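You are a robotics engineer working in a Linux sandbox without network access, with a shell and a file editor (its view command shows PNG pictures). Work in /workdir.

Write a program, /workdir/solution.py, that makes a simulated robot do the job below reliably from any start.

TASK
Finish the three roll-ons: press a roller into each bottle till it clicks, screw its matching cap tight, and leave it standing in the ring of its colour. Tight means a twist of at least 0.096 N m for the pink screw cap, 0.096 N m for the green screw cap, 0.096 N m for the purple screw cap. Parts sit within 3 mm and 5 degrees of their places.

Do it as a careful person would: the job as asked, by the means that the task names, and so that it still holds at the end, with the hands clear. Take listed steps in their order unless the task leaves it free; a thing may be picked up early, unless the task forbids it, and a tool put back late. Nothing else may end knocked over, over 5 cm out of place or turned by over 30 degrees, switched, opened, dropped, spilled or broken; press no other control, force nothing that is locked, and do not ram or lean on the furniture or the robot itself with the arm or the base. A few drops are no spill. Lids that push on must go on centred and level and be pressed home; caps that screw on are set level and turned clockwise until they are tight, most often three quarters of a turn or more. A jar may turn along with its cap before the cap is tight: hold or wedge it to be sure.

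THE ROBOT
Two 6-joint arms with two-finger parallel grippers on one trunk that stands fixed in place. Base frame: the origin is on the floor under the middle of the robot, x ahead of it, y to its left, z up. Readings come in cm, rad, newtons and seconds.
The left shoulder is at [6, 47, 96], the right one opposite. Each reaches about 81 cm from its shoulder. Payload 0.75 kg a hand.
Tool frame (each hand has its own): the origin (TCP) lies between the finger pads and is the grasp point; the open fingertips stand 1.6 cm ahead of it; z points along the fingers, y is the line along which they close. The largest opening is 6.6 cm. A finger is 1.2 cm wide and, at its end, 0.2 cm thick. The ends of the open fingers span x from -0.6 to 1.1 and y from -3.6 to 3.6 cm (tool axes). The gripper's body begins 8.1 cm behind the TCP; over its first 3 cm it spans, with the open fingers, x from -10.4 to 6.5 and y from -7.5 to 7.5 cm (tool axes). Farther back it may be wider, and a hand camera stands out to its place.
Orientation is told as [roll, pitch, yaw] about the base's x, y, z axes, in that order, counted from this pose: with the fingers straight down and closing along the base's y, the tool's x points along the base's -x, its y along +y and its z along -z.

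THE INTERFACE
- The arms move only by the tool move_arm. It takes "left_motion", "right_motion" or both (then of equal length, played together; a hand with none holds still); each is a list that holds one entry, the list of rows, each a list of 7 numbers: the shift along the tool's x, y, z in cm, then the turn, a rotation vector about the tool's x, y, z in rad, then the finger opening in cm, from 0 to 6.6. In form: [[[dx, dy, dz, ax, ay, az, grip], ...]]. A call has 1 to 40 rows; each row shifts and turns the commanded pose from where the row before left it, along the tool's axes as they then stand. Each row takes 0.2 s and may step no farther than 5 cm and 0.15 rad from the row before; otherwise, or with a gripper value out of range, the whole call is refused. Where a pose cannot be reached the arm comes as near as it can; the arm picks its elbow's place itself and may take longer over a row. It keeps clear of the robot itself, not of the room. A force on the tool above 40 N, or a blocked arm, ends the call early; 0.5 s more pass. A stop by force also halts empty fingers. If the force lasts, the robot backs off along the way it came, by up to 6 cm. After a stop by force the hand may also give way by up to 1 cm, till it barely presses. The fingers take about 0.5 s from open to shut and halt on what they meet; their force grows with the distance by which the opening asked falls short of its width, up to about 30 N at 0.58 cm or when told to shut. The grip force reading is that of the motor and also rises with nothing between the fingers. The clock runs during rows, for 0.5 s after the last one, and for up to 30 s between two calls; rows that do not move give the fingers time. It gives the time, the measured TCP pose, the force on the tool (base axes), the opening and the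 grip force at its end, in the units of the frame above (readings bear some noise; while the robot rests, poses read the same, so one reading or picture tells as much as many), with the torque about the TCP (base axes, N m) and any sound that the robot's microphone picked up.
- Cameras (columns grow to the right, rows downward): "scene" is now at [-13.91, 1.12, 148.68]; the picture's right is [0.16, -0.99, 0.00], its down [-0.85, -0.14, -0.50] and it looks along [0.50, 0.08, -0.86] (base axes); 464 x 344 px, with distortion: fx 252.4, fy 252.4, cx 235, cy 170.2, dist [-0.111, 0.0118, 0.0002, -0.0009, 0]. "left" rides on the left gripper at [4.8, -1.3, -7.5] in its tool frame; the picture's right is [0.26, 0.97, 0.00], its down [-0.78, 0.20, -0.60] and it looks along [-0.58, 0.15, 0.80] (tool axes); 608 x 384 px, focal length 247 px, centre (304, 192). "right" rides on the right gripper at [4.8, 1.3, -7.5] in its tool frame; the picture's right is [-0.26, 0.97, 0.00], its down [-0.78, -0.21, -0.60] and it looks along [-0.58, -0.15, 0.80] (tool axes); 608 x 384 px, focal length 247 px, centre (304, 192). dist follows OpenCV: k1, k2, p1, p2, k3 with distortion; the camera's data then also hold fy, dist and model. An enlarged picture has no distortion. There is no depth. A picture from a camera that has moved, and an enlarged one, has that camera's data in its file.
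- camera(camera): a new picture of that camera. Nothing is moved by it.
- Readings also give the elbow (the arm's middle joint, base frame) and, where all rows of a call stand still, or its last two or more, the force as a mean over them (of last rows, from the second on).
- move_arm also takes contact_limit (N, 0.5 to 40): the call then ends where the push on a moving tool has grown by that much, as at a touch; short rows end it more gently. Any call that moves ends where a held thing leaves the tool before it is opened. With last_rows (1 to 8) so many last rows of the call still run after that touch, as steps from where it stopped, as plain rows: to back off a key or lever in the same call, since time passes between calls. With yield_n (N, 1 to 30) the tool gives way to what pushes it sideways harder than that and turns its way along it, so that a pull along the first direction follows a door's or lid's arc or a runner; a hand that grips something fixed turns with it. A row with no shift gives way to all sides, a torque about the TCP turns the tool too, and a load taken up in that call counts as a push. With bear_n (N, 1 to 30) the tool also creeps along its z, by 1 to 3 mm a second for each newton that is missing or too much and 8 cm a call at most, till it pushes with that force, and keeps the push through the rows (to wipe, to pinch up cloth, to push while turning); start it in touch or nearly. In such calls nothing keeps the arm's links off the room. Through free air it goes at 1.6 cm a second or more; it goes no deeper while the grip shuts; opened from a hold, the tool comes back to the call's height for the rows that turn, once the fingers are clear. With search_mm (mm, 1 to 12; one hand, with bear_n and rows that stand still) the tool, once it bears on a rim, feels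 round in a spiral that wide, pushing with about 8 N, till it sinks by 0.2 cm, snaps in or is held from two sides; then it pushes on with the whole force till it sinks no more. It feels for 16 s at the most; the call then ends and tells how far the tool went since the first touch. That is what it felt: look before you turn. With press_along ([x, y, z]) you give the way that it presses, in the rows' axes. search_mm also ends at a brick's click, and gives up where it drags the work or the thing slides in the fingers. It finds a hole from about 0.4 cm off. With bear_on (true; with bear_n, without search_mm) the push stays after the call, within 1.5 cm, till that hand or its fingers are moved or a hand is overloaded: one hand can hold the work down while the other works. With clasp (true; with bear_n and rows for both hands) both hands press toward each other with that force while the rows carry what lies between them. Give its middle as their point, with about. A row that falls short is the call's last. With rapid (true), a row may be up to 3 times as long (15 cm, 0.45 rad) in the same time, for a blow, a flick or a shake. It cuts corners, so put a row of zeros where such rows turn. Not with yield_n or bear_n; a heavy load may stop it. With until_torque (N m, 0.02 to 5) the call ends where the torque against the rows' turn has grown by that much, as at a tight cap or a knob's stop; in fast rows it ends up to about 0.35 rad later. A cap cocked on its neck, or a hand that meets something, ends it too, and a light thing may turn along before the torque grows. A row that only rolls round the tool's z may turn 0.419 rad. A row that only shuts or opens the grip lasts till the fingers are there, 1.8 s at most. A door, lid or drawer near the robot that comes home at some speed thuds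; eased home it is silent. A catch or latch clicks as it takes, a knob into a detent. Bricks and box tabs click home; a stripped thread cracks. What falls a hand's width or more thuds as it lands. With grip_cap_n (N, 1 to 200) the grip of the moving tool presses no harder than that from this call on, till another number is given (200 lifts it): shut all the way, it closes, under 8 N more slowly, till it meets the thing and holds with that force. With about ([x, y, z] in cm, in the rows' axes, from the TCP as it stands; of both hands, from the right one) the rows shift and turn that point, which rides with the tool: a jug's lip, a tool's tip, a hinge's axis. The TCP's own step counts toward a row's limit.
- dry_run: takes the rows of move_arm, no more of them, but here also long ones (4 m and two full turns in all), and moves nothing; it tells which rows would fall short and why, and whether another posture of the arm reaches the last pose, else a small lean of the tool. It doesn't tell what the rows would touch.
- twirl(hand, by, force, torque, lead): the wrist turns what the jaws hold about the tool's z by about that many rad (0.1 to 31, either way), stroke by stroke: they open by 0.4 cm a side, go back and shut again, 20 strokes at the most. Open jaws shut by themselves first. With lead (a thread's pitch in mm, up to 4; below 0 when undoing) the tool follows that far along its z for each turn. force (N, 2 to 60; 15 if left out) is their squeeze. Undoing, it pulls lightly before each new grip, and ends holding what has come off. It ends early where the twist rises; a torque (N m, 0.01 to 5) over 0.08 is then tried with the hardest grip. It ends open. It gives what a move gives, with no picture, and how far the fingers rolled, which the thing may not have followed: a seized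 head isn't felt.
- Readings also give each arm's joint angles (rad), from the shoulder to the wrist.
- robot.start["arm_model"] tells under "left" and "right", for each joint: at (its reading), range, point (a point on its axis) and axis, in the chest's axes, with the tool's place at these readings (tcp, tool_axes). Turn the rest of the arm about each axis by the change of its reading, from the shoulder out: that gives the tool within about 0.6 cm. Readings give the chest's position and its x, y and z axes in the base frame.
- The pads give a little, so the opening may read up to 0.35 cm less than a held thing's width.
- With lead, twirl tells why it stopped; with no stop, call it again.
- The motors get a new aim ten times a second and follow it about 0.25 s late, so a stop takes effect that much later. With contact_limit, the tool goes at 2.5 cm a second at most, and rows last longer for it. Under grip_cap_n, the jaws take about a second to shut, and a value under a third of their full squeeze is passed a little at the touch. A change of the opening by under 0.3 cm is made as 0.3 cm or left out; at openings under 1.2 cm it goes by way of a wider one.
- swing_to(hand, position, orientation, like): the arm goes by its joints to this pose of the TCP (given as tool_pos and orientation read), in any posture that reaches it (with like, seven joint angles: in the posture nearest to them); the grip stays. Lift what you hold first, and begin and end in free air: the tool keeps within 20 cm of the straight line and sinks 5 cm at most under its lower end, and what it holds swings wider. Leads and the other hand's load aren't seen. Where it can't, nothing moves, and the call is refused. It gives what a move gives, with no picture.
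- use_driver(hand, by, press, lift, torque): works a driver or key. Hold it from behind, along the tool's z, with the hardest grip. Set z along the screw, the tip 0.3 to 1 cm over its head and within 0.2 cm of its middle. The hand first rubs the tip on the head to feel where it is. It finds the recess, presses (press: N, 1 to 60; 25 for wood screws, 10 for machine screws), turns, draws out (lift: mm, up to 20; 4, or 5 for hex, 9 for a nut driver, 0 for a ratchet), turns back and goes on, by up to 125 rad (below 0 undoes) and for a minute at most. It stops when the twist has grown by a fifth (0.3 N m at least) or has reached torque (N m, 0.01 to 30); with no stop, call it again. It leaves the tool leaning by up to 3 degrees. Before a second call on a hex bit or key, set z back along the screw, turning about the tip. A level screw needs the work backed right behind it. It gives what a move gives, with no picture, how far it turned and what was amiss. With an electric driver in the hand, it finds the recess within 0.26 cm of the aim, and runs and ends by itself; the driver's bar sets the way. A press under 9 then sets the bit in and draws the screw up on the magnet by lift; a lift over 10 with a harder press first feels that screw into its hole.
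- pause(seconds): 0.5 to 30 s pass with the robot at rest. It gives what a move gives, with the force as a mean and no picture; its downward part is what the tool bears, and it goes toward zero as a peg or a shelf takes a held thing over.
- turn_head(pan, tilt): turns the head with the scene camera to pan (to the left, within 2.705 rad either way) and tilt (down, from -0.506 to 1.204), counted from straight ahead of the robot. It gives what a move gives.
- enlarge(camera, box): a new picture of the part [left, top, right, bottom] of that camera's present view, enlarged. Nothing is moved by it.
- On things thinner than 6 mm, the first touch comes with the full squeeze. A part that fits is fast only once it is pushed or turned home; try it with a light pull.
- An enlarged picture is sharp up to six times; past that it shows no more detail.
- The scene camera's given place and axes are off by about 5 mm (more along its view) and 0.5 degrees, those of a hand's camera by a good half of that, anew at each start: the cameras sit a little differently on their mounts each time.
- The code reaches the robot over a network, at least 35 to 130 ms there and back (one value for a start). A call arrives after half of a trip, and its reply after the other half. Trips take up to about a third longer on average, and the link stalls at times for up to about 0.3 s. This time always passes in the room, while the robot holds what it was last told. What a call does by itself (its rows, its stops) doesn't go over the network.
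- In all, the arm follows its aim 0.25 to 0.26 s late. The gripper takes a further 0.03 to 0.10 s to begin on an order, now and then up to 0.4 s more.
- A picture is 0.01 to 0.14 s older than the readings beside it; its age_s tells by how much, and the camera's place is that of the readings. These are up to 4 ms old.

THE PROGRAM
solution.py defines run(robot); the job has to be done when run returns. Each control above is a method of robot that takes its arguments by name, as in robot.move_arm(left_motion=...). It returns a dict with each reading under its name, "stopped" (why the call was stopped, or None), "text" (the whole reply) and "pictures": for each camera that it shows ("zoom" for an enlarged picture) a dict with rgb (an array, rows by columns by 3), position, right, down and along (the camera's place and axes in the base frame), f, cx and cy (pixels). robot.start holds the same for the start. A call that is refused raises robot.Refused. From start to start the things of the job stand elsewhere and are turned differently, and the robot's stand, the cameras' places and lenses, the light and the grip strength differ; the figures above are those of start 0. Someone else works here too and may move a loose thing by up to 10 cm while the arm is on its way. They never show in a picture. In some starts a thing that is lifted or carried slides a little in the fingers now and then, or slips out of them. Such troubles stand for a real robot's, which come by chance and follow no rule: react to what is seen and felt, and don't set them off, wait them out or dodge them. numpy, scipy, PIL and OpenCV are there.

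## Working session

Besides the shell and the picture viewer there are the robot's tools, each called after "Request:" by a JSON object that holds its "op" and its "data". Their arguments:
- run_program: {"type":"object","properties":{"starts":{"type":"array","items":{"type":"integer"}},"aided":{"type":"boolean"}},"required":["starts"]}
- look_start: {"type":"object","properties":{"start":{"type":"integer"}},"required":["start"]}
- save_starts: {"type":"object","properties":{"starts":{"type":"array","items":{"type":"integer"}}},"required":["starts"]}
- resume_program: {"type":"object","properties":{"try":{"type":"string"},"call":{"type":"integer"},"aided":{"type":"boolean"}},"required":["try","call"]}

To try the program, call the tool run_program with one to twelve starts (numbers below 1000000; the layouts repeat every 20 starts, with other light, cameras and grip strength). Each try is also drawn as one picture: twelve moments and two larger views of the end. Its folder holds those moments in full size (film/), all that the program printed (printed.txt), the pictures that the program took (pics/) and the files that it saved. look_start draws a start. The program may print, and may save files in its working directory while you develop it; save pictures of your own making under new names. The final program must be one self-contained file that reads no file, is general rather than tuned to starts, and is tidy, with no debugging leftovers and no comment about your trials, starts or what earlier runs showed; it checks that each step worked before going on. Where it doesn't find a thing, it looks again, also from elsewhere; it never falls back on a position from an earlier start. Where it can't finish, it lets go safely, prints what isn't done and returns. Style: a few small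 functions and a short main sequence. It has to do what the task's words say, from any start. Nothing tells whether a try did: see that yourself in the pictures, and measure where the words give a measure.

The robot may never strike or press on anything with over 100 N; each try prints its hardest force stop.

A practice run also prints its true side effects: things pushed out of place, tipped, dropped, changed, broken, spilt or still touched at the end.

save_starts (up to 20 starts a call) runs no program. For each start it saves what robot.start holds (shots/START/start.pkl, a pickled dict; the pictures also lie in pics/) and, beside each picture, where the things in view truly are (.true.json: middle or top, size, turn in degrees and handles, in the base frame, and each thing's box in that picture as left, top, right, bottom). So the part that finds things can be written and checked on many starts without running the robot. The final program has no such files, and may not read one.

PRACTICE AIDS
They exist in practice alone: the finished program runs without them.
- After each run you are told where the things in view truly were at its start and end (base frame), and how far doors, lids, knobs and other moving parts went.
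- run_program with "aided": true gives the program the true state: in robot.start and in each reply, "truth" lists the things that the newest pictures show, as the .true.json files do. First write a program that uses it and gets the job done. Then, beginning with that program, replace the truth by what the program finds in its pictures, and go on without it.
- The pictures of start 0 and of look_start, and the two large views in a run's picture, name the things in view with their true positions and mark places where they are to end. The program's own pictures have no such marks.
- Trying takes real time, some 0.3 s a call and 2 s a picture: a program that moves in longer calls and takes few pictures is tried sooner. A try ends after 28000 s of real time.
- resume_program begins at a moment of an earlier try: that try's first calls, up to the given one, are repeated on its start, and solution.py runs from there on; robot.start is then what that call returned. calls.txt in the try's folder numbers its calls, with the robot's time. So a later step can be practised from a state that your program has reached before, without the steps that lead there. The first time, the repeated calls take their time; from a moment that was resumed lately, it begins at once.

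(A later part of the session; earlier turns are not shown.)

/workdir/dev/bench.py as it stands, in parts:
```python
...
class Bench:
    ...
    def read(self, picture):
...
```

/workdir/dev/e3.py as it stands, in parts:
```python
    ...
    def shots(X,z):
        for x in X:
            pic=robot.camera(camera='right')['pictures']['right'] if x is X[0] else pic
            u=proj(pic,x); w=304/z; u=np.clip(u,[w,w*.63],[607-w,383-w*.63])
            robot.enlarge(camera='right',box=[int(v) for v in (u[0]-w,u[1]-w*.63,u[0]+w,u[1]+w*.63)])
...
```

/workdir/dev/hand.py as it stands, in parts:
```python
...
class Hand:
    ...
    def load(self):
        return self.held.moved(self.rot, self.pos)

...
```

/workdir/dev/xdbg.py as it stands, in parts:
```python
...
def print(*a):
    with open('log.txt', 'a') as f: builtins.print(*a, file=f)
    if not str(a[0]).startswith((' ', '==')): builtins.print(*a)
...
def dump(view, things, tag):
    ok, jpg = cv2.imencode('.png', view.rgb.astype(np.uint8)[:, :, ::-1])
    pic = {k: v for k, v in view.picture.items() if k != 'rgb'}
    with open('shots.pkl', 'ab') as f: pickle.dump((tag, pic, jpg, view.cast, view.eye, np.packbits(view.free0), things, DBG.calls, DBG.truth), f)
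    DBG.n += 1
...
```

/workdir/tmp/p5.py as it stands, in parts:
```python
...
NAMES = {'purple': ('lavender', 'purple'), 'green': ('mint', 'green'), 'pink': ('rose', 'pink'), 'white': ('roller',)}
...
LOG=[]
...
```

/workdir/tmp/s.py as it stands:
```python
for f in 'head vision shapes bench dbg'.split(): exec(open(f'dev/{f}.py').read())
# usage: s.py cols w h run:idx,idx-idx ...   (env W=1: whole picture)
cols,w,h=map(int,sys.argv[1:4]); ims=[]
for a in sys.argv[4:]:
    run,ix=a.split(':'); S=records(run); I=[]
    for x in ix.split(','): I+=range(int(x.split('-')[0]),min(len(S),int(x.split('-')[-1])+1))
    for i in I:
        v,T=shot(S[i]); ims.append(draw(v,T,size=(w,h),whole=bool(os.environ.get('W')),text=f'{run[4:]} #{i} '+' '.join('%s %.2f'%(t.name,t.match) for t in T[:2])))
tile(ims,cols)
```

```bash
cd /workdir && cat dev/job.py
```

```text
PAD, TIP = np.array([0.25, 0, 0.7]), np.array([0.3, 0, 1.6])
WIND, REACH = 2.9, 74.0
GLANCES = [(-0.1, 0.85), (0.15, 0.95), (-0.35, 0.75)]


def see_load(hand, view):
    """Checks how the hand holds its load, and masks it out."""
    load = hand.load()
    found = view.follow(load)
    check(found.match > 0.55, f"{load} is not seen in the fingers")
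    hand.hold(found)
    check(np.linalg.norm(found.foot - load.foot) + 4 * np.linalg.norm(found.axis - load.axis) < 1.3, f"{load} has slipped")
    view.cover(view.outline(found)[0], 8)


def sight(hand, thing, within, rise, lean):
    view = hand.look([thing] + ([hand.load()] if hand.held else []), within)
    if hand.held:
        see_load(hand, view)
    return view.locate(thing, within, rise, lean)


def see(hand, thing):
    """Measures anew where a thing is that the hand's camera has just seen."""
    found = sight(hand, thing, 1.2, 0.4, 0.035)
    check(found.match > 0.5, f"{thing} is not seen where it was")
    return found


def spot(hand, thing, rise=1.5, lean=0.1):
    """Finds a thing with the hand's camera, first roughly, then closely; if need be from other places."""
    for step in ([0, 2, -3], [0, -4, 0], None):
        rough = sight(hand, thing, 4, rise, lean)
        found = sight(hand, Thing(thing.shape, thing.colour, rough.at(2) - 2 * thing.axis, thing.axis), 1, rise, lean)
        if found.match > 0.5:
            return found
        check(step, f"{thing} is not seen where it was")
        hand.glide(hand.pos + hand.rot @ step, hand.rot, 2)


def close_in(hand, thing, stops, point=None, square=False):
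    """Brings the load's foot, or a point between the fingers, in line with a thing, with a look between the stops.

    A stop is a height on the thing's axis and a distance back from there along the fingers."""
    for count, (height, back) in enumerate(stops):
        if count:
            thing = see(hand, thing)
        if hand.held:
            point, twist = hand.held.foot, between(hand.load().axis, thing.axis)
        elif square:
            twist = between(-hand.rot[:, 2], thing.axis)
        else:
            twist = between(hand.rot[:, 1], unit(np.cross(thing.axis, np.cross(hand.rot[:, 1], thing.axis))))
        rot = turn(twist) @ hand.rot
        way = thing.at(height) - rot @ (point + [0, 0, back]) - hand.pos
        drift = turn(between(thing.axis, UP)) @ way - way
        hand.reach(hand.pos + way + drift, rot, 0.06 + back / 20, 0.2 + back / 10)
        thing = thing.moved(np.eye(3), drift)
    return thing


def stand_by(hand, point, tilt, opening, roll=0.0):
    """Goes to where the open hand points at a place from a safe distance."""
    rot = hand.facing(point, tilt, roll)
    pos = point - 11 * rot[:, 2]
    hand.swing(np.r_[pos[:2], max(pos[2], hand.pivots[1, 2] - 2)], rot)
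    if hand.lens is None:
        hand.calibrate()
    hand.jaws(opening)
    hand.glide(pos, rot, 2)


def grip(hand, thing, height):
    hand.jaws(0)
    width = 2 * np.interp(height, thing.shape.z, thing.shape.r)
    check(abs(hand.opening + 0.12 - width) < 0.25, f"the fingers missed {thing}")


def take(hand, thing, height, tilt, opening, roll=0.0, pad=PAD):
    """Grips a thing that stands on the board."""
    stand_by(hand, thing.at(height), tilt, opening, roll)
    thing = close_in(hand, spot(hand, thing), [(height, back) for back in (5.5, 2.5, 0)], pad, square=tilt == 0)
    grip(hand, thing, height)
    hand.hold(thing)
    hand.source, hand.stance = thing, hand.heading(thing.foot).T @ hand.rot


def carry(hand, bench, place, height, spare=1.2):
    """Takes the load to a height over a place, passing over other things with so much to spare."""
    def pose(point, height):
        rot = hand.heading(point) @ hand.stance
        return np.r_[point[:2], hand.source.foot[2] + height] - rot @ hand.held.foot, rot

    start, width = hand.load().foot, hand.opening
    if hand.parked():
        hand.swing(*pose(place, 16))
    else:
        side = np.cross(UP, unit(place - start))
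        routes = [[start, (start + place) / 2 + side * offset, place] for offset in (0, 4, -4, 8, -8)]
        needs = [max(bench.clearance(hand.source, *leg) for leg in zip(route, route[1:])) for route in routes]
        for point in routes[np.argmin(needs)]:
            hand.glide(*pose(point, max(min(needs) + spare, height)), 1.5)
            check(hand.opening > width - 0.2, f"{hand.held} has slipped")
    hand.reach(*pose(place, height), 0.3, 0.4, 1.5)


def lower(hand, depth):
    """Lowers the hand by so much, or till it rests on something."""
    end, rot = hand.pos - UP * depth, hand.rot
    for _ in range(int(depth / 0.45) + 4):
        height = hand.pos[2]
        hand.glide(end + UP * max(height - end[2] - 0.45, 0), rot, 0.3)
        if hand.pos[2] < end[2] + 0.15 or hand.push > (6 if height - hand.pos[2] < 0.25 else 10):
            break


def insert(hand, bench, target, lookout, stops, rim, seat):
    """Takes the load to a target and lowers it past a rim to its seat; where it catches, lifts it and aims anew.

    The lookout, ahead of the target, to its left and above it, is where the hand has a first look at it."""
    def height():
        return (hand.load().foot - target.foot)[2]

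    raised, source, heading = target.foot[2] - bench.level, hand.source, hand.heading(target.foot)
    carry(hand, bench, target.foot + heading @ lookout, raised + lookout[2])
    plumb = heading @ hand.heading(source.foot).T @ source.axis
    target = Thing(target.shape, target.colour, np.r_[target.foot[:2], source.foot[2] + raised], plumb)
    target = close_in(hand, spot(hand, target, 1.0, 0.05), stops)
    for _ in range(6):
        lower(hand, height() - seat + 0.6)
        if height() > (rim + seat) / 2:
            hand.relax()
            target = see(hand, target)
        if height() < (rim + seat) / 2:
            return target
        clear = height() + 0.45
        hand.glide(hand.pos + 0.5 * UP, hand.rot)
        target = close_in(hand, see(hand, target), [(clear, 0)] * 2)
    raise Trouble(f"{hand.held} does not go into place")


def release(hand, opening):
    hand.held = None
    hand.relax()
    hand.jaws(opening)
    hand.glide(hand.pos - 6 * hand.rot[:, 2], hand.rot, 1.5)


def set_down(hand, careful=1.5):
    """Stands the load on the board right below it, feeling for the board over the last stretch."""
    height = hand.load().foot[2] - hand.source.foot[2]
    if height > careful + 0.5:
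        hand.glide(hand.pos - UP * (height - careful), hand.rot)
    lower(hand, min(height, careful) + 2.5)
    release(hand, hand.opening + 2)


def shift(hand, bench, thing, height, place):
    """Moves a thing to another place on the board."""
    take(hand, thing, height, hand.best_tilt([thing.at(height), place + UP * height], 0.2), 5.2)
    carry(hand, bench, place + hand.source.foot - thing.foot, 1.2)
    set_down(hand)


def better_place(bench, thing, right, ranges):
    """A free place near a thing, at handy distances from the shoulders; none if it stands well enough."""
    places = thing.foot + np.mgrid[-25:26, -25:26, 0:1].reshape(3, -1).T
    cost = 0.05 * np.linalg.norm(places - thing.foot, axis=1)
    for hand, (least, most) in ranges.items():
        far = np.linalg.norm((places - hand.pivots[0])[:, :2], axis=1)
        cost += abs(far - np.clip(far, least, most))
    for other in bench.others(thing):
        tall = bench.top(other) > 5
        lane = places + 16 * tall * unit(right.pivots[0] - places)
        cost += 2 * np.maximum(other.shape.radius + 3.5 + 2 * tall - gap(other.foot, places, lane), 0)
    edge = bench.edge[:, :2].astype(np.float32)
    cost += [5 * max(4 - cv2.pointPolygonTest(edge, (x, y), True), 0) for x, y, _ in places]
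    return places[cost.argmin()] if cost[len(places) // 2] > cost.min() + 1.5 else None


def slide_board(hand, bench, way):
    """Slides the board along a way, with the cup that was emptied first as a handle."""
    cup = bench.cup.moved(np.eye(3), bench.slid)
    stand_by(hand, cup.at(2), hand.best_tilt([cup.at(3)], 0.2), 4.5)
    hand.reach(cup.at(2) - hand.rot @ TIP, hand.rot)
    lower(hand, 3.5)
    grip(hand, cup, 0.3)
    pos, rot, slid = hand.pos, hand.rot, bench.slid
    for share in np.minimum(np.arange(18) / 12, 1):
        hand.press(np.r_[(pos + share * way)[:2], hand.pos[2]], rot, -6 * UP)
        bench.slid = slid + (hand.pos - pos) * FLAT
    release(hand, 4.5)


def push_home(hand):
    """Presses straight down, harder step by step; tells whether the roller clicked."""
    pos, rot = hand.pos, hand.rot
    hand.relax()
    for force in range(5, 31, 3):
        if not hand.clicked and hand.pos[2] > pos[2] - 0.45:
            hand.press(np.r_[pos[:2], hand.pos[2]], rot, -force * UP)
    hand.relax()
    return hand.clicked


def fit_roller(left, right, bench, bottle):
    """Puts a roller into a bottle's neck and presses it."""
    if not left.held:
        check(bench.rollers, "no roller is seen")
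        bottles = [other.foot for other in bench.bottles.values() if other]
        roller = max(bench.rollers, key=lambda roller: np.linalg.norm(roller.foot - bottles, axis=1).min())
        take(left, roller, 1.15, left.best_tilt([roller.at(3), bottle.at(10)], 0.2), 3.8, pad=TIP)
        left.held.shape, left.source.foot = ROLLER, left.source.at(-0.2)
        bench.cup = bench.cup or left.source
    left.clicked = False
    bottle = insert(left, bench, bottle, [-0.3, 0, 10.5], [(9, 0.7), (9, 0), (8.1, 0), (8, 0)], OPEN.height, ROLLER_REST)
    if not push_home(left):
        mouth = see(left, bottle).at(OPEN.height)
        check(left.load().foot[2] < mouth[2] - 0.3, "the roller is not in the neck")
    release(left, 4.5)
    return LOADED if left.clicked else PLUGGED


def press_roller(left, right, bench, bottle):
    """Presses a roller that has not clicked yet with the fingertips."""
    top = PLUGGED.height
    stand_by(left, bottle.at(top), left.best_tilt([bottle.at(top + 2)], 0.05), 0.6)
    bottle = spot(left, bottle)
    if sight(left, Thing(OPEN, bottle.colour, bottle.foot, bottle.axis), 1, 1, 0.05).match > bottle.match:
        return OPEN
    close_in(left, bottle, [(top + 0.4, back) for back in (4, 1, 0)], TIP)
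    lower(left, 1.2)
    check(push_home(left), "the roller does not click")
    release(left, 4.5)
    return LOADED


def set_cap(left, right, bench, bottle):
    """Sets the cap level on its bottle."""
    cap = bench.caps[bottle.colour]
    beyond = np.linalg.norm((cap.foot - right.pivots[0]) * FLAT) - REACH
    if beyond > 0:
        slide_board(left, bench, unit(((right.pivots[0] + bench.cup.foot) / 2 - cap.foot) * FLAT) * (beyond + 4))
        return LOADED
    points = cap.at(3), bottle.at(10)
    tilt = right.best_tilt(points, 0.4)
    if right.ease([(point, right.facing(point, tilt)) for point in points]) < 0.17:
        place = better_place(bench, cap, right, {right: (55, 69)})
        if place is not None:
            shift(right, bench, cap, 2.2, place)
            return LOADED
    take(right, cap, 2.2, tilt, 5.5)
    insert(right, bench, bottle, [-4, 4.5, 11.3], [(10.4, 0.7), (10, 0), (9.5, 0), (9.4, 0)], ROLLER_SEAT + 0.9, CAP_REST)
    release(right, 5)
    return LOOSE


def wind_back(hand):
    """Takes a new grip on the cap, with the wrist turned back."""
    pos, rot, load = hand.pos, hand.rot, hand.load()
    hand.jaws(4.2)
    way = WIND - hand.joints[5]
    for share in (0.5, 1):
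        hand.glide(pos, rot @ turn([0, 0, -share * way]))
    hand.reach(pos, rot @ turn([0, 0, -way]), 0.1)
    grip(hand, load, 8.5)
    hand.hold(load)


def tighten(left, right):
    """Turns the cap in small steps; tells whether the twist between the hands rose before the wrist ran out."""
    left.jaws(0, 22)
    twists = []
    while left.joints[5] > 0.2 - WIND and left.opening > 2.55:
        left.steer(left.told - [0, 0, 0, 0, 0, 0.2])
        twists.append(left.twist - right.twist)
        if twists[0] > 0.3 or twists[-1] > 0.45 or sum(twists[-3:]) - 3 * min(np.median(twists), 0.15) > 0.45:
            return True
    return False


def screw_cap(left, right, bench, bottle):
    """Starts the cap on the board, then lifts the bottle into the other hand and turns till the twist rises."""
    take(left, bottle, CAP_REST + 2.2, 0, 5, -WIND, PAD * UP)
    pos, rot = left.pos, left.rot
    for roll, force in [(0, 6), (0, 10)] + [(roll, 11) for roll in np.linspace(0, 2 * WIND, 9)[1:]]:
        left.press(np.r_[pos[:2], left.pos[2]], rot @ turn([0, 0, roll]), -force * UP)
    left.relax()
    wind_back(left)
    lifted = Thing(TRUNK, bottle.colour, left.load().foot + 8 * UP)
    stand_by(right, lifted.at(2.2) - right.heading(lifted.foot) @ [2, 0, 0], 1.5, 6)
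    left.reach(left.pos + 8 * UP, left.rot, 0.3, 0.5)
    grip(right, close_in(right, spot(right, lifted), [(2.2, back) for back in (6, 3, 0)], PAD), 2.2)
    for _ in range(3):
        tight = tighten(left, right)
        if tight:
            break
        wind_back(left)
    left.steer(left.told + [0, 0, 0, 0, 0, 0.02])
    if left.opening < 2.68:
        left.jaws(4.2)
    grip(left, left.load(), 8.5)
    release(right, 6)
    right.glide(right.pos - 5 * right.rot[:, 2], right.rot, 2)
    set_down(left)
    check(tight, "the cap does not get tight")
    return TIGHT


def put_in_ring(left, right, bench, bottle):
    """Stands a finished bottle in the ring of its colour."""
    ring = bench.rings[bottle.colour]
    check(ring, f"the {bottle.colour} ring is not seen")
    take(right, bottle, 4.2, 0.66, 5.5)
    insert(right, bench, ring, [-3.7, 0, 5.9], [(1.2, 3), (1.2, 0), (0.5, 0), (0.4, 0)], 0, -WELL_DEPTH)
    release(right, 3.8)
    return TIGHT


def survey(robot, hands, bench, glance=0):
    """Looks at the board with the head, with both hands out of the way."""
    for hand in hands:
        hand.park()
    pan, tilt = GLANCES[glance % len(GLANCES)]
    robot.turn_head(pan=pan, tilt=tilt)
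    x, y, width, height = cv2.boundingRect(board_outline(robot.camera(camera="scene")["pictures"]["scene"]["rgb"]))
    bench.read(robot.enlarge(camera="scene", box=[x - 10, y - 10, x + width + 10, y + height + 10])["pictures"]["zoom"])


def advance(left, right, bench, colour):
    """Does the next step for one roll-on and returns its new state, or None once it is seen standing in its ring."""
    state, bottle, cap, ring = (things[colour] for things in (bench.states, bench.bottles, bench.caps, bench.rings))
    if state in (LOOSE, TIGHT) and cap:
        return LOADED
    if state is LOADED and not cap:
        return LOOSE
    check(bottle, f"the {colour} bottle is not seen")
    if state is TIGHT and ring and apart(bottle, ring) < 3:
        return None
    displaced = np.linalg.norm(bench.slid) > 1
    if displaced and state is not LOADED:
        slide_board(left, bench, -bench.slid)
        return state
    if state in (LOADED, LOOSE) and not displaced:
        place = better_place(bench, bottle, right, {left: (40, 52), right: (63.5, 66.5)})
        if place is not None:
            shift(left, bench, bottle, 5.0, place)
            return state
    step = {OPEN: fit_roller, PLUGGED: press_roller, LOADED: set_cap, LOOSE: screw_cap, TIGHT: put_in_ring}[state]
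    return step(left, right, bench, bottle)


def on_neck(hand, bench):
    """Whether the load is a cap that is down over a bottle's roller, so that lifting it may lift the bottle."""
    load = hand.load()
    low = load.shape is CAP and load.foot[2] < hand.source.foot[2] + ROLLER_SEAT + 1.5
    return low and any(apart(load, bottle) < 4 for bottle in bench.bottles.values() if bottle)


def clear_hands(hands, bench, keep):
    """Draws empty hands back and stands loads where they came from, but for one kind that may stay in hand."""
    for hand in hands:
        if hand.opening < 1:
            hand.held = None
        if not hand.held and not hand.parked():
            release(hand, 5.5)
            hand.glide(hand.pos - 5 * hand.rot[:, 2], hand.rot, 2)
    for hand in hands:
        if hand.held and hand.held.shape is not keep:
            if apart(hand.load(), hand.source) > 2 and not on_neck(hand, bench):
                carry(hand, bench, hand.source.foot, 8, 6)
            set_down(hand, 8)


def make_safe(robot, hands, bench, keep=None):
    for _ in range(3):
        try:
            return clear_hands(hands, bench, keep)
        except (Trouble, robot.Refused) as trouble:
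            print("Trouble:", trouble)


def finish(robot, hands, bench, colour):
    """Works on one roll-on till it is done, or trouble has come too often."""
    troubles = 0
    for _ in range(20):
        try:
            survey(robot, hands, bench, troubles)
            bench.states[colour] = advance(*hands, bench, colour)
        except (Trouble, robot.Refused) as trouble:
            print("Trouble:", trouble)
            make_safe(robot, hands, bench, keep=ROLLER)
            troubles += 1
        if not bench.states[colour] or troubles > 5:
            break


def run(robot):
    hands = left, right = Hand(robot, "left"), Hand(robot, "right")
    left.mate, right.mate = right, left
    bench = Bench()
    survey(robot, hands, bench)
    for colour in bench.nearest_first(right.pivots[0]):
        finish(robot, hands, bench, colour)
    make_safe(robot, hands, bench)
    for colour, state in bench.states.items():
        if state:
            print(f"Not done: the {colour} roll-on")
```

```bash
cd /workdir && cat dev/xdbg.py && cat tmp/p5.py
```

```text
import pickle, time
np.set_printoptions(precision=2, suppress=True, linewidth=200)
import builtins
def print(*a):
    with open('log.txt', 'a') as f: builtins.print(*a, file=f)
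    if not str(a[0]).startswith((' ', '==')): builtins.print(*a)
KEYS = ('time_s', 'left_', 'right_', 'chest', 'head', 'left joints', 'right joints')
def extra(r): return ' | '.join(l for l in r['text'].split('\n') if not l.startswith(KEYS))
def show(h, tag=''):
    r = h.reply; s = h.side
    print('   ', tag, s[0], 't', r['time_s'], 'pos', h.pos, 'q', h.joints[[2, 4, 5]], 'lead', np.round(1000 * (h.told - h.joints)).astype(int), 'F', r[s + '_force'], 'Tz', r[s + '_wrist_torque'][2], 'op', h.opening, extra(r)[:200])
NAMES = {'purple': ('lavender', 'purple'), 'green': ('mint', 'green'), 'pink': ('rose', 'pink'), 'white': ('roller',)}
class DBG: shots = []; truth = []; calls = 0; pic = None; n = 0; last = {}
def tshow(colour):
    for t in DBG.truth:
        if any(n in t['name'] for n in NAMES[colour]): print('        true', t['name'], t['centre'], 'yaw', t.get('yaw'), 'tilt', t.get('tilt'))
def sname(shape): return next(k for k, v in globals().items() if v is shape)
def dump(view, things, tag):
    ok, jpg = cv2.imencode('.png', view.rgb.astype(np.uint8)[:, :, ::-1])
    pic = {k: v for k, v in view.picture.items() if k != 'rgb'}
    with open('shots.pkl', 'ab') as f: pickle.dump((tag, pic, jpg, view.cast, view.eye, np.packbits(view.free0), things, DBG.calls, DBG.truth), f)
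    DBG.n += 1
def brief(t): return (sname(t.shape), t.colour, t.foot, t.axis, t.match)
class Spy:
    def __init__(self, robot): self.robot = robot; self.start = robot.start; self.Refused = robot.Refused
    def __getattr__(self, name):
        def call(**kw):
            r = getattr(self.robot, name)(**kw); DBG.calls += 1
            if r.get('pictures') and r.get('truth'): DBG.truth = r['truth']
            if 'time_s' in r and extra(r): print('    !', DBG.calls, name, 't', r['time_s'], extra(r)[:250])
            return r
        return call
_vinit = View.__init__
def vinit(self, picture, cast, shift=0.0): _vinit(self, picture, cast, shift); self.picture, self.cast, self.log = picture, cast, []; self.free0 = self.free
View.__init__ = vinit
_look = Hand.look
def look(self, things, margin): v = _look(self, things, margin); v.free0 = v.free.copy(); v.hand = self; return v
Hand.look = look
_locate = View.locate
def locate(self, thing, within, rise, lean):
    t = _locate(self, thing, within, rise, lean); h = getattr(self, 'hand', None)
    if h:
        print('  #%d c%d' % (DBG.n, DBG.calls), h.side[0], sname(t.shape), t.colour, 'm %.2f' % t.match, 'foot', t.foot, 'ax', t.axis[:2], 'moved', t.foot - thing.foot, 'tool', (t.foot - h.pos) @ h.rot, *(('rel', (self.log[0].foot - t.foot) @ (turn(between(UP, t.axis)))) if self.log else ()))
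        self.free0 = self.free.copy(); dump(self, [brief(t), brief(thing), within, rise, lean], h.side); self.log.append(t)
    return t
View.locate = locate
_follow = View.follow
def follow(view, load):
    h = view.hand; view.hand = None; view.free0 = view.free.copy(); t = _follow(view, load); view.hand = h
    print('  #%d c%d' % (DBG.n, DBG.calls), h.side[0], sname(t.shape), t.colour, 'm %.2f' % t.match, 'foot', t.foot, 'ax', t.axis[:2], 'moved', t.foot - load.foot, 'tool', (t.foot - h.pos) @ h.rot, 'LOAD 1')
    dump(view, [brief(t), brief(load), .8, .8, .06], h.side); view.log.append(t); return t
View.follow = follow
_check = check
def check(c, complaint):
    if not c and 'fingers' in str(complaint): print('    openings', [(h.side[0], h.opening) for h in DBG.hands])
    _check(c, complaint)
DBG.hands = []
_hinit = Hand.__init__
def hinit(self, *a): _hinit(self, *a); DBG.hands.append(self)
Hand.__init__ = hinit
def wrap(name, after=None):
    f = globals()[name]
    def g(*a, **k):
        if not after: print('==', name, 'call', DBG.calls, 'cpu %.0f' % time.process_time(), *[x for x in a if isinstance(x, Thing)])
        r = f(*a, **k)
        if after: after(r, *a)
        return r
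    globals()[name] = g
for n in 'slide_board fit_roller press_roller shift set_cap screw_cap put_in_ring clear_hands'.split(): wrap(n)
for n in 'grip lower carry wind_back release'.split(): wrap(n, lambda r, h, *a, n=n: show(h, n + ('' if r is None else ' %.2f' % r)))
def surveyed(_, robot, hands, b, *a):
    print('  #%d c%d survey level %.1f' % (DBG.n, DBG.calls, b.level), ' '.join('%s%s%s %.2f' % (sname(t.shape)[:3], t.colour[:2], np.round(t.foot[:2], 1), t.merit) for t in b.things))
    b.view.free0 = np.ones_like(b.view.free); dump(b.view, [brief(t) for t in b.things], 'scene')
    for t in DBG.truth:
        key = t['name'] if t['name'] != 'roller' else None
        now = (t['centre'], t.get('tilt'))
        if key and key in DBG.last and (np.linalg.norm(np.subtract(now[0], DBG.last[key][0])) > 0.25 or (now[1] or 0) > 2): print('        true', t['name'], t['centre'], 'yaw', t.get('yaw'), 'tilt', t.get('tilt'))
        DBG.last[key] = now
wrap('survey', surveyed)
_press = Hand.press
def press(self, pos, rot, force, **k): _press(self, pos, rot, force, **k); show(self, 'press %.0f' % np.linalg.norm(force))
Hand.press = press
def trace(*a):
    with open('trace.txt', 'a') as f: builtins.print(*a, file=f)
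mr = lambda v: np.round(1000 * v).astype(int)
_glide = Hand.glide
def glide(self, pos, rot, pace=1.0, **k):
    p0, l0, q0 = self.pos, self.told - self.joints, self.joints
    try: _glide(self, pos, rot, pace, **k)
    finally: trace('c%d' % DBG.calls, self.side[0], 'want', pos - p0, 'miss', self.pos - pos, 'tw', mr(turn_of(self.rot @ rot.T)), 'dq', mr(self.joints - q0), 'lead', mr(self.told - self.joints), 'sl', mr(self.slack[0, :3]), mr(self.slack[1, :3]), 'F', self.reply[self.side + '_force'], 'op', self.opening, extra(self.reply)[:80])
Hand.glide = glide
_steer = Hand.steer
def steer(self, *goals, **k):
    small = len(goals) == 1 and abs(goals[0][5] - self.told[5] + 0.2) < 1e-6
    _steer(self, *goals, **k)
    if small: DBG.tw.append((self.twist, self.mate.twist, self.opening))
Hand.steer = steer
DBG.tw = []
def tightened(r, *a):
    t = np.array(DBG.tw); DBG.tw = []
    print('    tighten', r, len(t), 'D', ' '.join('%d' % round(100 * x) for x in t[:, 0] - t[:, 1]), '| L', ' '.join('%d' % round(100 * x) for x in t[-6:, 0]), '| op', t[-3:, 2])
wrap('tighten', tightened)
_lower = lower
def lower(h, depth):
    z = h.pos[2]; _lower(h, depth); print('    lowered %.2f of %.2f, short %.2f' % (z - h.pos[2], depth, depth - z + h.pos[2]))
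_run = run
def run(robot):
    import traceback
    try: _run(Spy(robot))
    except Exception as e:
        print('CRASH', repr(e)[:200], ' < '.join('%s:%d' % (f.name, f.lineno) for f in traceback.extract_tb(e.__traceback__)[::-1][:8]))
        print('  ', traceback.format_exc())
    print('cpu %.0f' % time.process_time(), 'calls', DBG.calls)
import os; os.environ['OMP_NUM_THREADS']='1'; os.environ['OPENBLAS_NUM_THREADS']='1'
for f in 'head vision shapes bench dbg'.split(): exec(open(f'dev/{f}.py').read())
cv2.setNumThreads(1)
from multiprocessing import Pool
import collections
NAMES = {'purple': ('lavender', 'purple'), 'green': ('mint', 'green'), 'pink': ('rose', 'pink'), 'white': ('roller',)}
def contrast(view,thing):
    _,pixels,normals,painted=view.outline(thing,2)
    band=0.2*thing.shape.radius*view.f/view.depth(thing.foot)/(1+2*thing.shape.flat)
    paint=view.paint(thing.colour)*view.free
    return (view.sample(paint,pixels-band*normals)-view.sample(paint,pixels+band*normals))[painted].mean()
LOG=[]
def find(self, shape, colour, least, raised=0.0):
    view, middle = self.view, shape.height / 2
    score = view.scores(Thing(shape, colour, self.edge.mean(0) + UP * raised))[0]
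    score *= cv2.dilate(cv2.fillConvexPoly(np.zeros_like(score), self.outline, 1), np.ones((15, 15))) * view.free
    C=[]
    for _ in range(3):
        _, peak, _, pixel = cv2.minMaxLoc(score)
        cv2.circle(score, pixel, 14, 0, -1)
        thing = Thing(shape, colour, self.ground(np.array(pixel), raised + middle) - UP * middle)
        thing = view.refine(thing, thing, [0.5, 0.5, 0.3, 0.01, 0.01])
        C.append((peak*thing.match,contrast(view,thing)*thing.match,thing))
    LOG.append((shape,colour,C))
    m,_,best=max(C,key=lambda c:c[0])
    if m>(0.4 if shape is CAP else least):
        view.cover(view.outline(best)[0], 5); self.things.append(best); return best
Bench.find=find
def job(run):
    out=[]; k=0
    for i,s in enumerate(records(run)):
        if s[0]!='scene': continue
        k+=1
        if k%2 and '45' not in run: continue
        v,T=shot(s); b=Bench(); LOG.clear()
        for t in T:
            if t.shape.name=='bottle': b.states[t.colour]=t.shape
        b.read(v.pic)
        for shape,colour,C in LOG:
            if shape not in (CAP,): continue
            tr=[t['centre'] for t in v.truth if colour in t['name'] and 'cap' in t['name'] and t['centre'][2]<78]
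            for m0,m1,t in C:
                out.append((shape.name,any(np.hypot(*(t.foot-p)[:2])<2.6 for p in tr),m0,m1,run,i,colour,t.foot[:2]))
            if tr and not any(o[1] for o in out[-3:]): print('no candidate',run,i,colour)
    return out
with Pool() as p: R=sum(p.map(job,[d[5:] for d in sorted(glob.glob('runs/03[4-7]_*')+glob.glob('runs/04[2-4]_*'))],1),[])
best={}
for r in R:
    k=(r[4],r[5],r[6],r[1])
    if k not in best or r[2]>best[k][2]: best[k]=r
for ok in (True,False):
    A=np.array([r[2:4] for r in best.values() if r[1]==ok]); print(ok,len(A),np.percentile(A,[0,1,5,50] if ok else [50,95,99,100],axis=0).T)
for r in sorted([r for r in best.values() if not r[1]],key=lambda r:-r[3])[:6]: print(r[2:])
for r in sorted([r for r in best.values() if r[1]],key=lambda r:r[3])[:4]: print(r[2:])
```

```bash
cd /workdir && sed -e 's/if shape not in (CAP,): continue//' tmp/p5.py > tmp/p6.py && python - <<'E'
s=open('/workdir/tmp/p6.py').read()
a=s.index("        for shape,colour,C in LOG:")
s=s[:a]+'''        for shape,colour,C in LOG:
            n=shape.name
            if n=='cap': tr=[t['centre'] for t in v.truth if colour in t['name'] and 'cap' in t['name'] and t['centre'][2]<78]
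            elif n=='bottle': tr=[t['centre'] for t in v.truth if any(x in t['name'] for x in NAMES[colour]) and 'cap' not in t['name'] and 'ring' not in t['name']]
            elif n=='roller': tr=[t['centre'] for t in v.truth if 'roller' in t['name'] and t['centre'][2]<78]
            else: tr=[t['centre'] for t in v.truth if any(x in t['name'] for x in NAMES[colour]) and 'ring' in t['name']]
            for m0,m1,t in C:
                out.append((n,any(np.hypot(*(t.foot-p)[:2])<2.6 for p in tr),m0,m1,run,i,colour,t.foot[:2]))
    return out
with Pool() as p: R=sum(p.map(job,[d[5:] for d in sorted(glob.glob('runs/03[67]_*')+glob.glob('runs/04[2-4]_*'))],1),[])
pickle.dump(R,open('tmp/p6.pkl','wb'))
'''
open('/workdir/tmp/p6.py','w').write(s)
E
python - <<'E'
import pickle
f=open('/workdir/runs/044_start45/shots.pkl','rb')
r=pickle.load(f)
print([(t['name'],t['centre']) for t in r[-1]])
E
time python tmp/p6.py
```

```text
[('counter stand', [57.0, -5.1, 76.2]), ('rose bottle', [40.5, 15.7, 78.7]), ('mint bottle', [48.4, 7.4, 78.7]), ('lavender bottle', [39.7, 7.1, 78.7]), ('roller', [30.3, 3.9, 76.4]), ('pink screw cap', [65.0, -28.7, 76.6]), ('roller', [34.1, 0.0, 76.4]), ('green screw cap', [74.3, -23.2, 76.6]), ('roller', [37.9, -4.0, 76.4]), ('purple screw cap', [64.8, -19.8, 76.6])]
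real	2m49.028s
user	4m56.888s
sys	0m1.740s
```

```bash
cd /workdir && python - <<'E'
import pickle, numpy as np
np.set_printoptions(precision=2,suppress=True)
R=pickle.load(open('tmp/p6.pkl','rb'))
for n in ('bottle','cap','roller','ring'):
    if n=='ring':
        # three candidates each, best by old merit is the true one
        A=[r for r in R if r[0]==n]
        T=[];F=[]
        for k in range(0,len(A),3):
            c=sorted(A[k:k+3],key=lambda r:-r[2]); T.append(c[0]); F+= [x for x in c[1:] if np.linalg.norm(x[7]-c[0][7])>2.5]
    else:
        best={}
        for r in R:
            if r[0]!=n: continue
            k=(r[4],r[5],r[6],r[1]) if n!='roller' else (r[4],r[5],r[1],tuple(np.round(r[7]/3)))
            if k not in best or r[2]>best[k][2]: best[k]=r
        T=[r for r in best.values() if r[1]]; F=[r for r in best.values() if not r[1]]
    print(n,'true',len(T),np.percentile([r[2:4] for r in T],[0,1,5,50],axis=0).T.tolist())
    print(n,'false',len(F),np.percentile([r[2:4] for r in F],[50,95,99,100],axis=0).T.round(2).tolist())
    for r in sorted(T,key=lambda r:r[3])[:4]: print('  T',np.round(r[2:4],2),r[4:])
    for r in sorted(F,key=lambda r:-r[3])[:4]: print('  F',np.round(r[2:4],2),r[4:])
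E
```

```text
bottle true 573 [[0.07292216619368384, 0.23644767147311088, 0.27070712989408446, 0.41580835652697296], [0.053563064151351994, 0.27574228044174953, 0.3129640271988273, 0.5023257915015276]]
bottle false 573 [[0.15, 0.18, 0.2, 0.28], [0.14, 0.2, 0.22, 0.28]]
  T [0.07 0.05] ('044_start45', 31, 'green', array([49.86,  8.64]))
  T [0.24 0.25] ('037_start45', 172, 'green', array([40.96,  8.74]))
  T [0.24 0.26] ('044_start45', 31, 'purple', array([40.  ,  8.24]))
  T [0.15 0.27] ('044_start43', 31, 'green', array([49.38,  8.78]))
  F [0.28 0.28] ('044_start45', 31, 'purple', array([44.07,  8.7 ]))
  F [0.22 0.25] ('044_start43', 31, 'purple', array([44.7 ,  9.74]))
  F [0.17 0.23] ('044_start45', 196, 'green', array([44.91,  9.3 ]))
  F [0.2  0.23] ('042_start45', 21, 'green', array([31.17,  7.72]))
cap true 275 [[0.3905922478190528, 0.4259598087927425, 0.4770771208322064, 0.6723389776846679], [0.751205822864338, 0.7795839830025649, 0.8255384703810529, 0.9570787232015522]]
cap false 573 [[0.11, 0.18, 0.2, 0.4], [0.09, 0.15, 0.18, 0.38]]
  T [0.58 0.75] ('037_start48', 20, 'green', array([ 73.43, -22.3 ]))
  T [0.53 0.76] ('036_start41', 45, 'purple', array([ 63.77, -20.25]))
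  T [0.57 0.78] ('036_start41', 65, 'purple', array([ 63.88, -20.26]))
  T [0.54 0.78] ('036_start41', 1, 'purple', array([ 63.8 , -20.25]))
  F [0.4  0.38] ('044_start45', 31, 'green', array([52.06,  8.85]))
  F [0.25 0.22] ('044_start43', 31, 'purple', array([40.6 ,  9.09]))
  F [0.24 0.19] ('044_start43', 167, 'green', array([58.66, -3.58]))
  F [0.16 0.18] ('037_start46', 80, 'green', array([57.37, -3.33]))
roller true 234 [[0.04310078372946567, 0.04931872416263194, 0.06393174577510985, 0.25622702973566935], [0.01804490841027842, 0.021642670155266386, 0.037690004257767716, 0.27842341477932964]]
roller false 532 [[0.09, 0.13, 0.14, 0.19], [0.06, 0.11, 0.13, 0.15]]
  T [0.05 0.02] ('037_start45', 16, 'white', array([31.33,  2.58]))
  T [0.07 0.02] ('043_start44', 98, 'white', array([29.51,  2.75]))
  T [0.04 0.02] ('037_start47', 1, 'white', array([34.54, -0.79]))
  T [0.04 0.02] ('043_start44', 74, 'white', array([29.73,  2.88]))
  F [0.12 0.15] ('037_start48', 80, 'white', array([56.23, -8.65]))
  F [0.14 0.15] ('037_start48', 60, 'white', array([56.2 , -8.67]))
  F [0.15 0.14] ('037_start43', 55, 'white', array([57.18, -8.97]))
  F [0.12 0.14] ('037_start52', 140, 'white', array([63.42, -3.82]))
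ring true 573 [[9.882076430564508e-18, 0.0011484380064950045, 0.006874447567252936, 0.16595188444130896], [-0.01923731080021903, -0.013275062594468028, -0.0032595868918932724, 0.2724212938957565]]
ring false 1146 [[0.03, 0.05, 0.05, 0.07], [0.02, 0.04, 0.04, 0.06]]
  T [ 0.04 -0.02] ('037_start45', 166, 'pink', array([54.15, -4.68]))
  T [ 0.02 -0.01] ('037_start44', 71, 'purple', array([ 58.79, -12.46]))
  T [ 0.02 -0.01] ('037_start44', 157, 'purple', array([ 59.49, -12.45]))
  T [ 0.01 -0.01] ('042_start45', 6, 'purple', array([ 49.77, -12.55]))
  F [0.07 0.06] ('044_start45', 31, 'green', array([51.79,  9.74]))
  F [0.05 0.05] ('036_start41', 144, 'pink', array([51.95, -5.83]))
  F [0.06 0.05] ('037_start52', 60, 'pink', array([56.87,  1.01]))
  F [0.06 0.05] ('037_start44', 31, 'purple', array([55.13, -7.82]))
```

```bash
cd /workdir && W=1 python tmp/s.py 2 760 560 044_start45:31 044_start43:31 044_start45:196 037_start45:172 && grep -n -B12 -A6 '#31 ' runs/044_start45/log.txt | cut -c1-260
```

```text
43-  #26 c95 r LOADED purple m 0.83 foot [39.88  7.77 74.81] ax [ 0.   -0.02] moved [ 0.02 -0.05  0.01] tool [ 5.11 -0.08 12.98] rel [-0.11 -0.14 10.89]
44-  #27 c101 r CAP purple m 0.93 foot [40.01  7.67 84.72] ax [ 0.   -0.02] moved [ 0.  0. -0.] tool [1.21 0.   2.81] LOAD 1
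45-  #28 c101 r LOADED purple m 0.77 foot [39.89  7.78 74.82] ax [ 0.   -0.02] moved [0.   0.02 0.01] tool [ 4.97  0.05 11.96] rel [0.08 0.06 9.9 ]
46-  #29 c110 r CAP purple m 0.97 foot [40.02  7.63 84.36] ax [ 0.   -0.02] moved [ 0.   -0.01  0.  ] tool [ 1.21 -0.    2.8 ] LOAD 1
47-  #30 c110 r LOADED purple m 0.79 foot [39.87  7.76 74.83] ax [ 0.   -0.02] moved [-0.02 -0.01  0.01] tool [ 4.8   0.08 11.63] rel [0.14 0.05 9.53]
48-    lower r t 165.2 pos [39.95  7.69 84.92] q [ 0.85  0.99 -0.14] lead [ 0 -8  5  2 -6 -1] F [1.7, 1.5, 9.1] Tz 0.01 op 2.74 
49-    lowered 1.92 of 2.56, short 0.64
50-Trouble: inject in cap
51-== clear_hands call 122 cpu 16
52-    lower r t 166.6 pos [40.02  7.8  84.91] q [ 0.85  0.98 -0.14] lead [ 0 -4  9  4 -8 -3] F [1.3, 1.4, 10.4] Tz 0.05 op 2.74 
53-    lowered 0.01 of 9.16, short 9.15
54-    release r t 171.5 pos [39.19  5.76 91.14] q [ 0.94  1.05 -0.14] lead [ -4 -56  11   3  -8  -4] F [6.1, 10.0, -0.7] Tz 0.0 op 4.74 
55:  #31 c131 survey level 73.7 LOApu[44.1  8.7] 0.28 OPEgr[ 69.5 -21. ] 0.17 OPEpi[40.7 16.9] 0.38 CAPpi[ 65.2 -27.6] 0.84 RINpu[61.2 -8. ] 0.20 RINgr[57.4 -4.1] 0.17 RINpi[53.7 -0.2] 0.14 CUPwh[34.1  1. ] 0.29 CUPwh[30.3  4.9] 0.26 CUPwh[40.   8.5] 0.19
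56-        true purple screw cap [39.8, 7.2, 83.5] yaw -9.0 tilt 0
57-  #32 c134 survey level 73.7 LOOpu[40.   8.2] 0.46 OPEgr[48.8  8.5] 0.27 OPEpi[40.7 16.9] 0.37 CAPgr[ 74.6 -22.1] 0.83 CAPpi[ 65.1 -27.6] 0.81 RINpu[61.1 -8. ] 0.20 RINgr[57.4 -4.1] 0.25 RINpi[53.6 -0.2] 0.18 CUPwh[34.1  1. ] 0.29 CUPwh[30.3  4.9] 0.28
58-== screw_cap call 134 cpu 19 the purple bottle
59-  #33 c138 l LOOSE purple m 0.82 foot [40.06  5.61 75.11] ax [-0.03  0.04] moved [ 0.05 -2.61  1.4 ] tool [ 2.03  0.9  18.53]
60-  #34 c139 l LOOSE purple m 0.85 foot [40.08  5.62 75.14] ax [-0.03  0.04] moved [ 0.09 -0.07  0.03] tool [ 2.02  0.88 18.52]
61-  #35 c141 l LOOSE purple m 0.86 foot [39.83  5.64 75.11] ax [-0.03  0.04] moved [-0.16 -0.09  0.02] tool [ 0.08  0.07 15.42]
```

View /workdir/tmp/a.png

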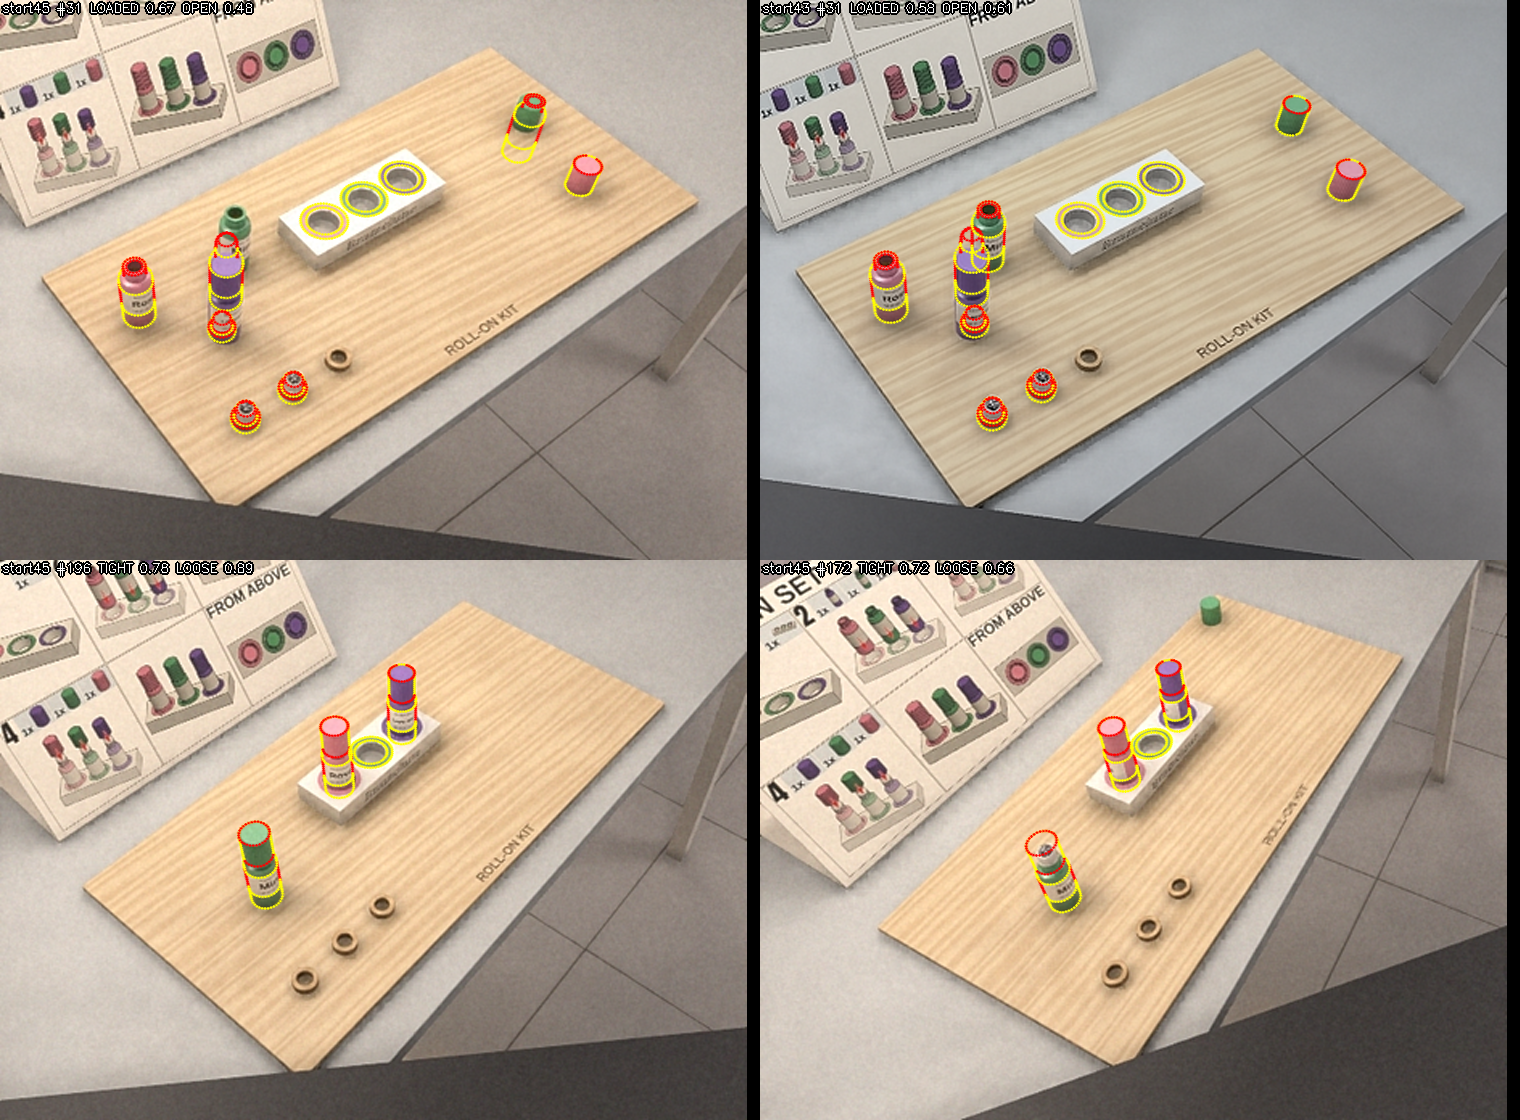

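```bash
cd /workdir && python - <<'E'
import pickle, numpy as np
np.set_printoptions(precision=2,suppress=True,linewidth=200)
R=pickle.load(open('tmp/p6.pkl','rb'))
bins=np.arange(-0.02,0.5,0.02); print(bins)
for n in ('roller','ring','bottle'):
    A=[r for r in R if r[0]==n]
    for k in (2,3):
        B=[max(A[i:i+3],key=lambda r:r[k]) for i in range(0,len(A),3)]
        for ok in (True,False):
            print(n,k,ok,np.histogram([r[k] for r in B if r[1]==ok],bins)[0])
E
```

```text
[-0.02  0.    0.02  0.04  0.06  0.08  0.1   0.12  0.14  0.16  0.18  0.2   0.22  0.24  0.26  0.28  0.3   0.32  0.34  0.36  0.38  0.4   0.42  0.44  0.46  0.48]
roller 2 True [ 0  0  0  0  1  0  0  0  0  0  3 18 35 54 47 39 13  5  1  0  0  0  0  0  0]
roller 2 False [  0   0   0   2  14  89 133 113   4   1   1   0   0   0   0   0   0   0   0   0   0   0   0   0   0]
roller 3 True [ 0  0  0  1  1  0  0  0  0  0  1 10 20 25 34 58 40 25  2  0  0  0  0  0  0]
roller 3 False [  0   3   0  33 115  97  78  26   4   0   0   0   0   0   0   0   0   0   0   0   0   0   0   0   0]
ring 2 True [0 0 0 0 0 0 0 0 0 0 0 0 0 0 0 0 0 0 0 0 0 0 0 0 0]
ring 2 False [  0 156  68   2   2   1   2  16  25  44  28  27  18  19  13  23  22  15  18  13   5  12   9  14   5]
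ring 3 True [0 0 0 0 0 0 0 0 0 0 0 0 0 0 0 0 0 0 0 0 0 0 0 0 0]
ring 3 False [  1 204  21   0   0   2   3   2   2  16   9   2   3  13  14  12  13  20  15  20  26  26  30  22  18]
bottle 2 True [ 0  0  0  0  0  0  0  0  1  0  1  0  2  5 30 24 34 30 30 36 51 47 26 31 32]
bottle 2 False [0 0 0 0 0 0 0 0 0 1 0 0 1 0 0 1 0 0 0 0 0 0 0 0 0]
bottle 3 True [ 0  0  0  0  0  0  0  0  0  0  0  0  0  1  9  9 11  4  3  6  4 10 36 65 62]
bottle 3 False [0 0 0 0 0 0 1 0 0 0 0 0 0 0 0 1 0 0 0 0 0 0 0 0 0]
```

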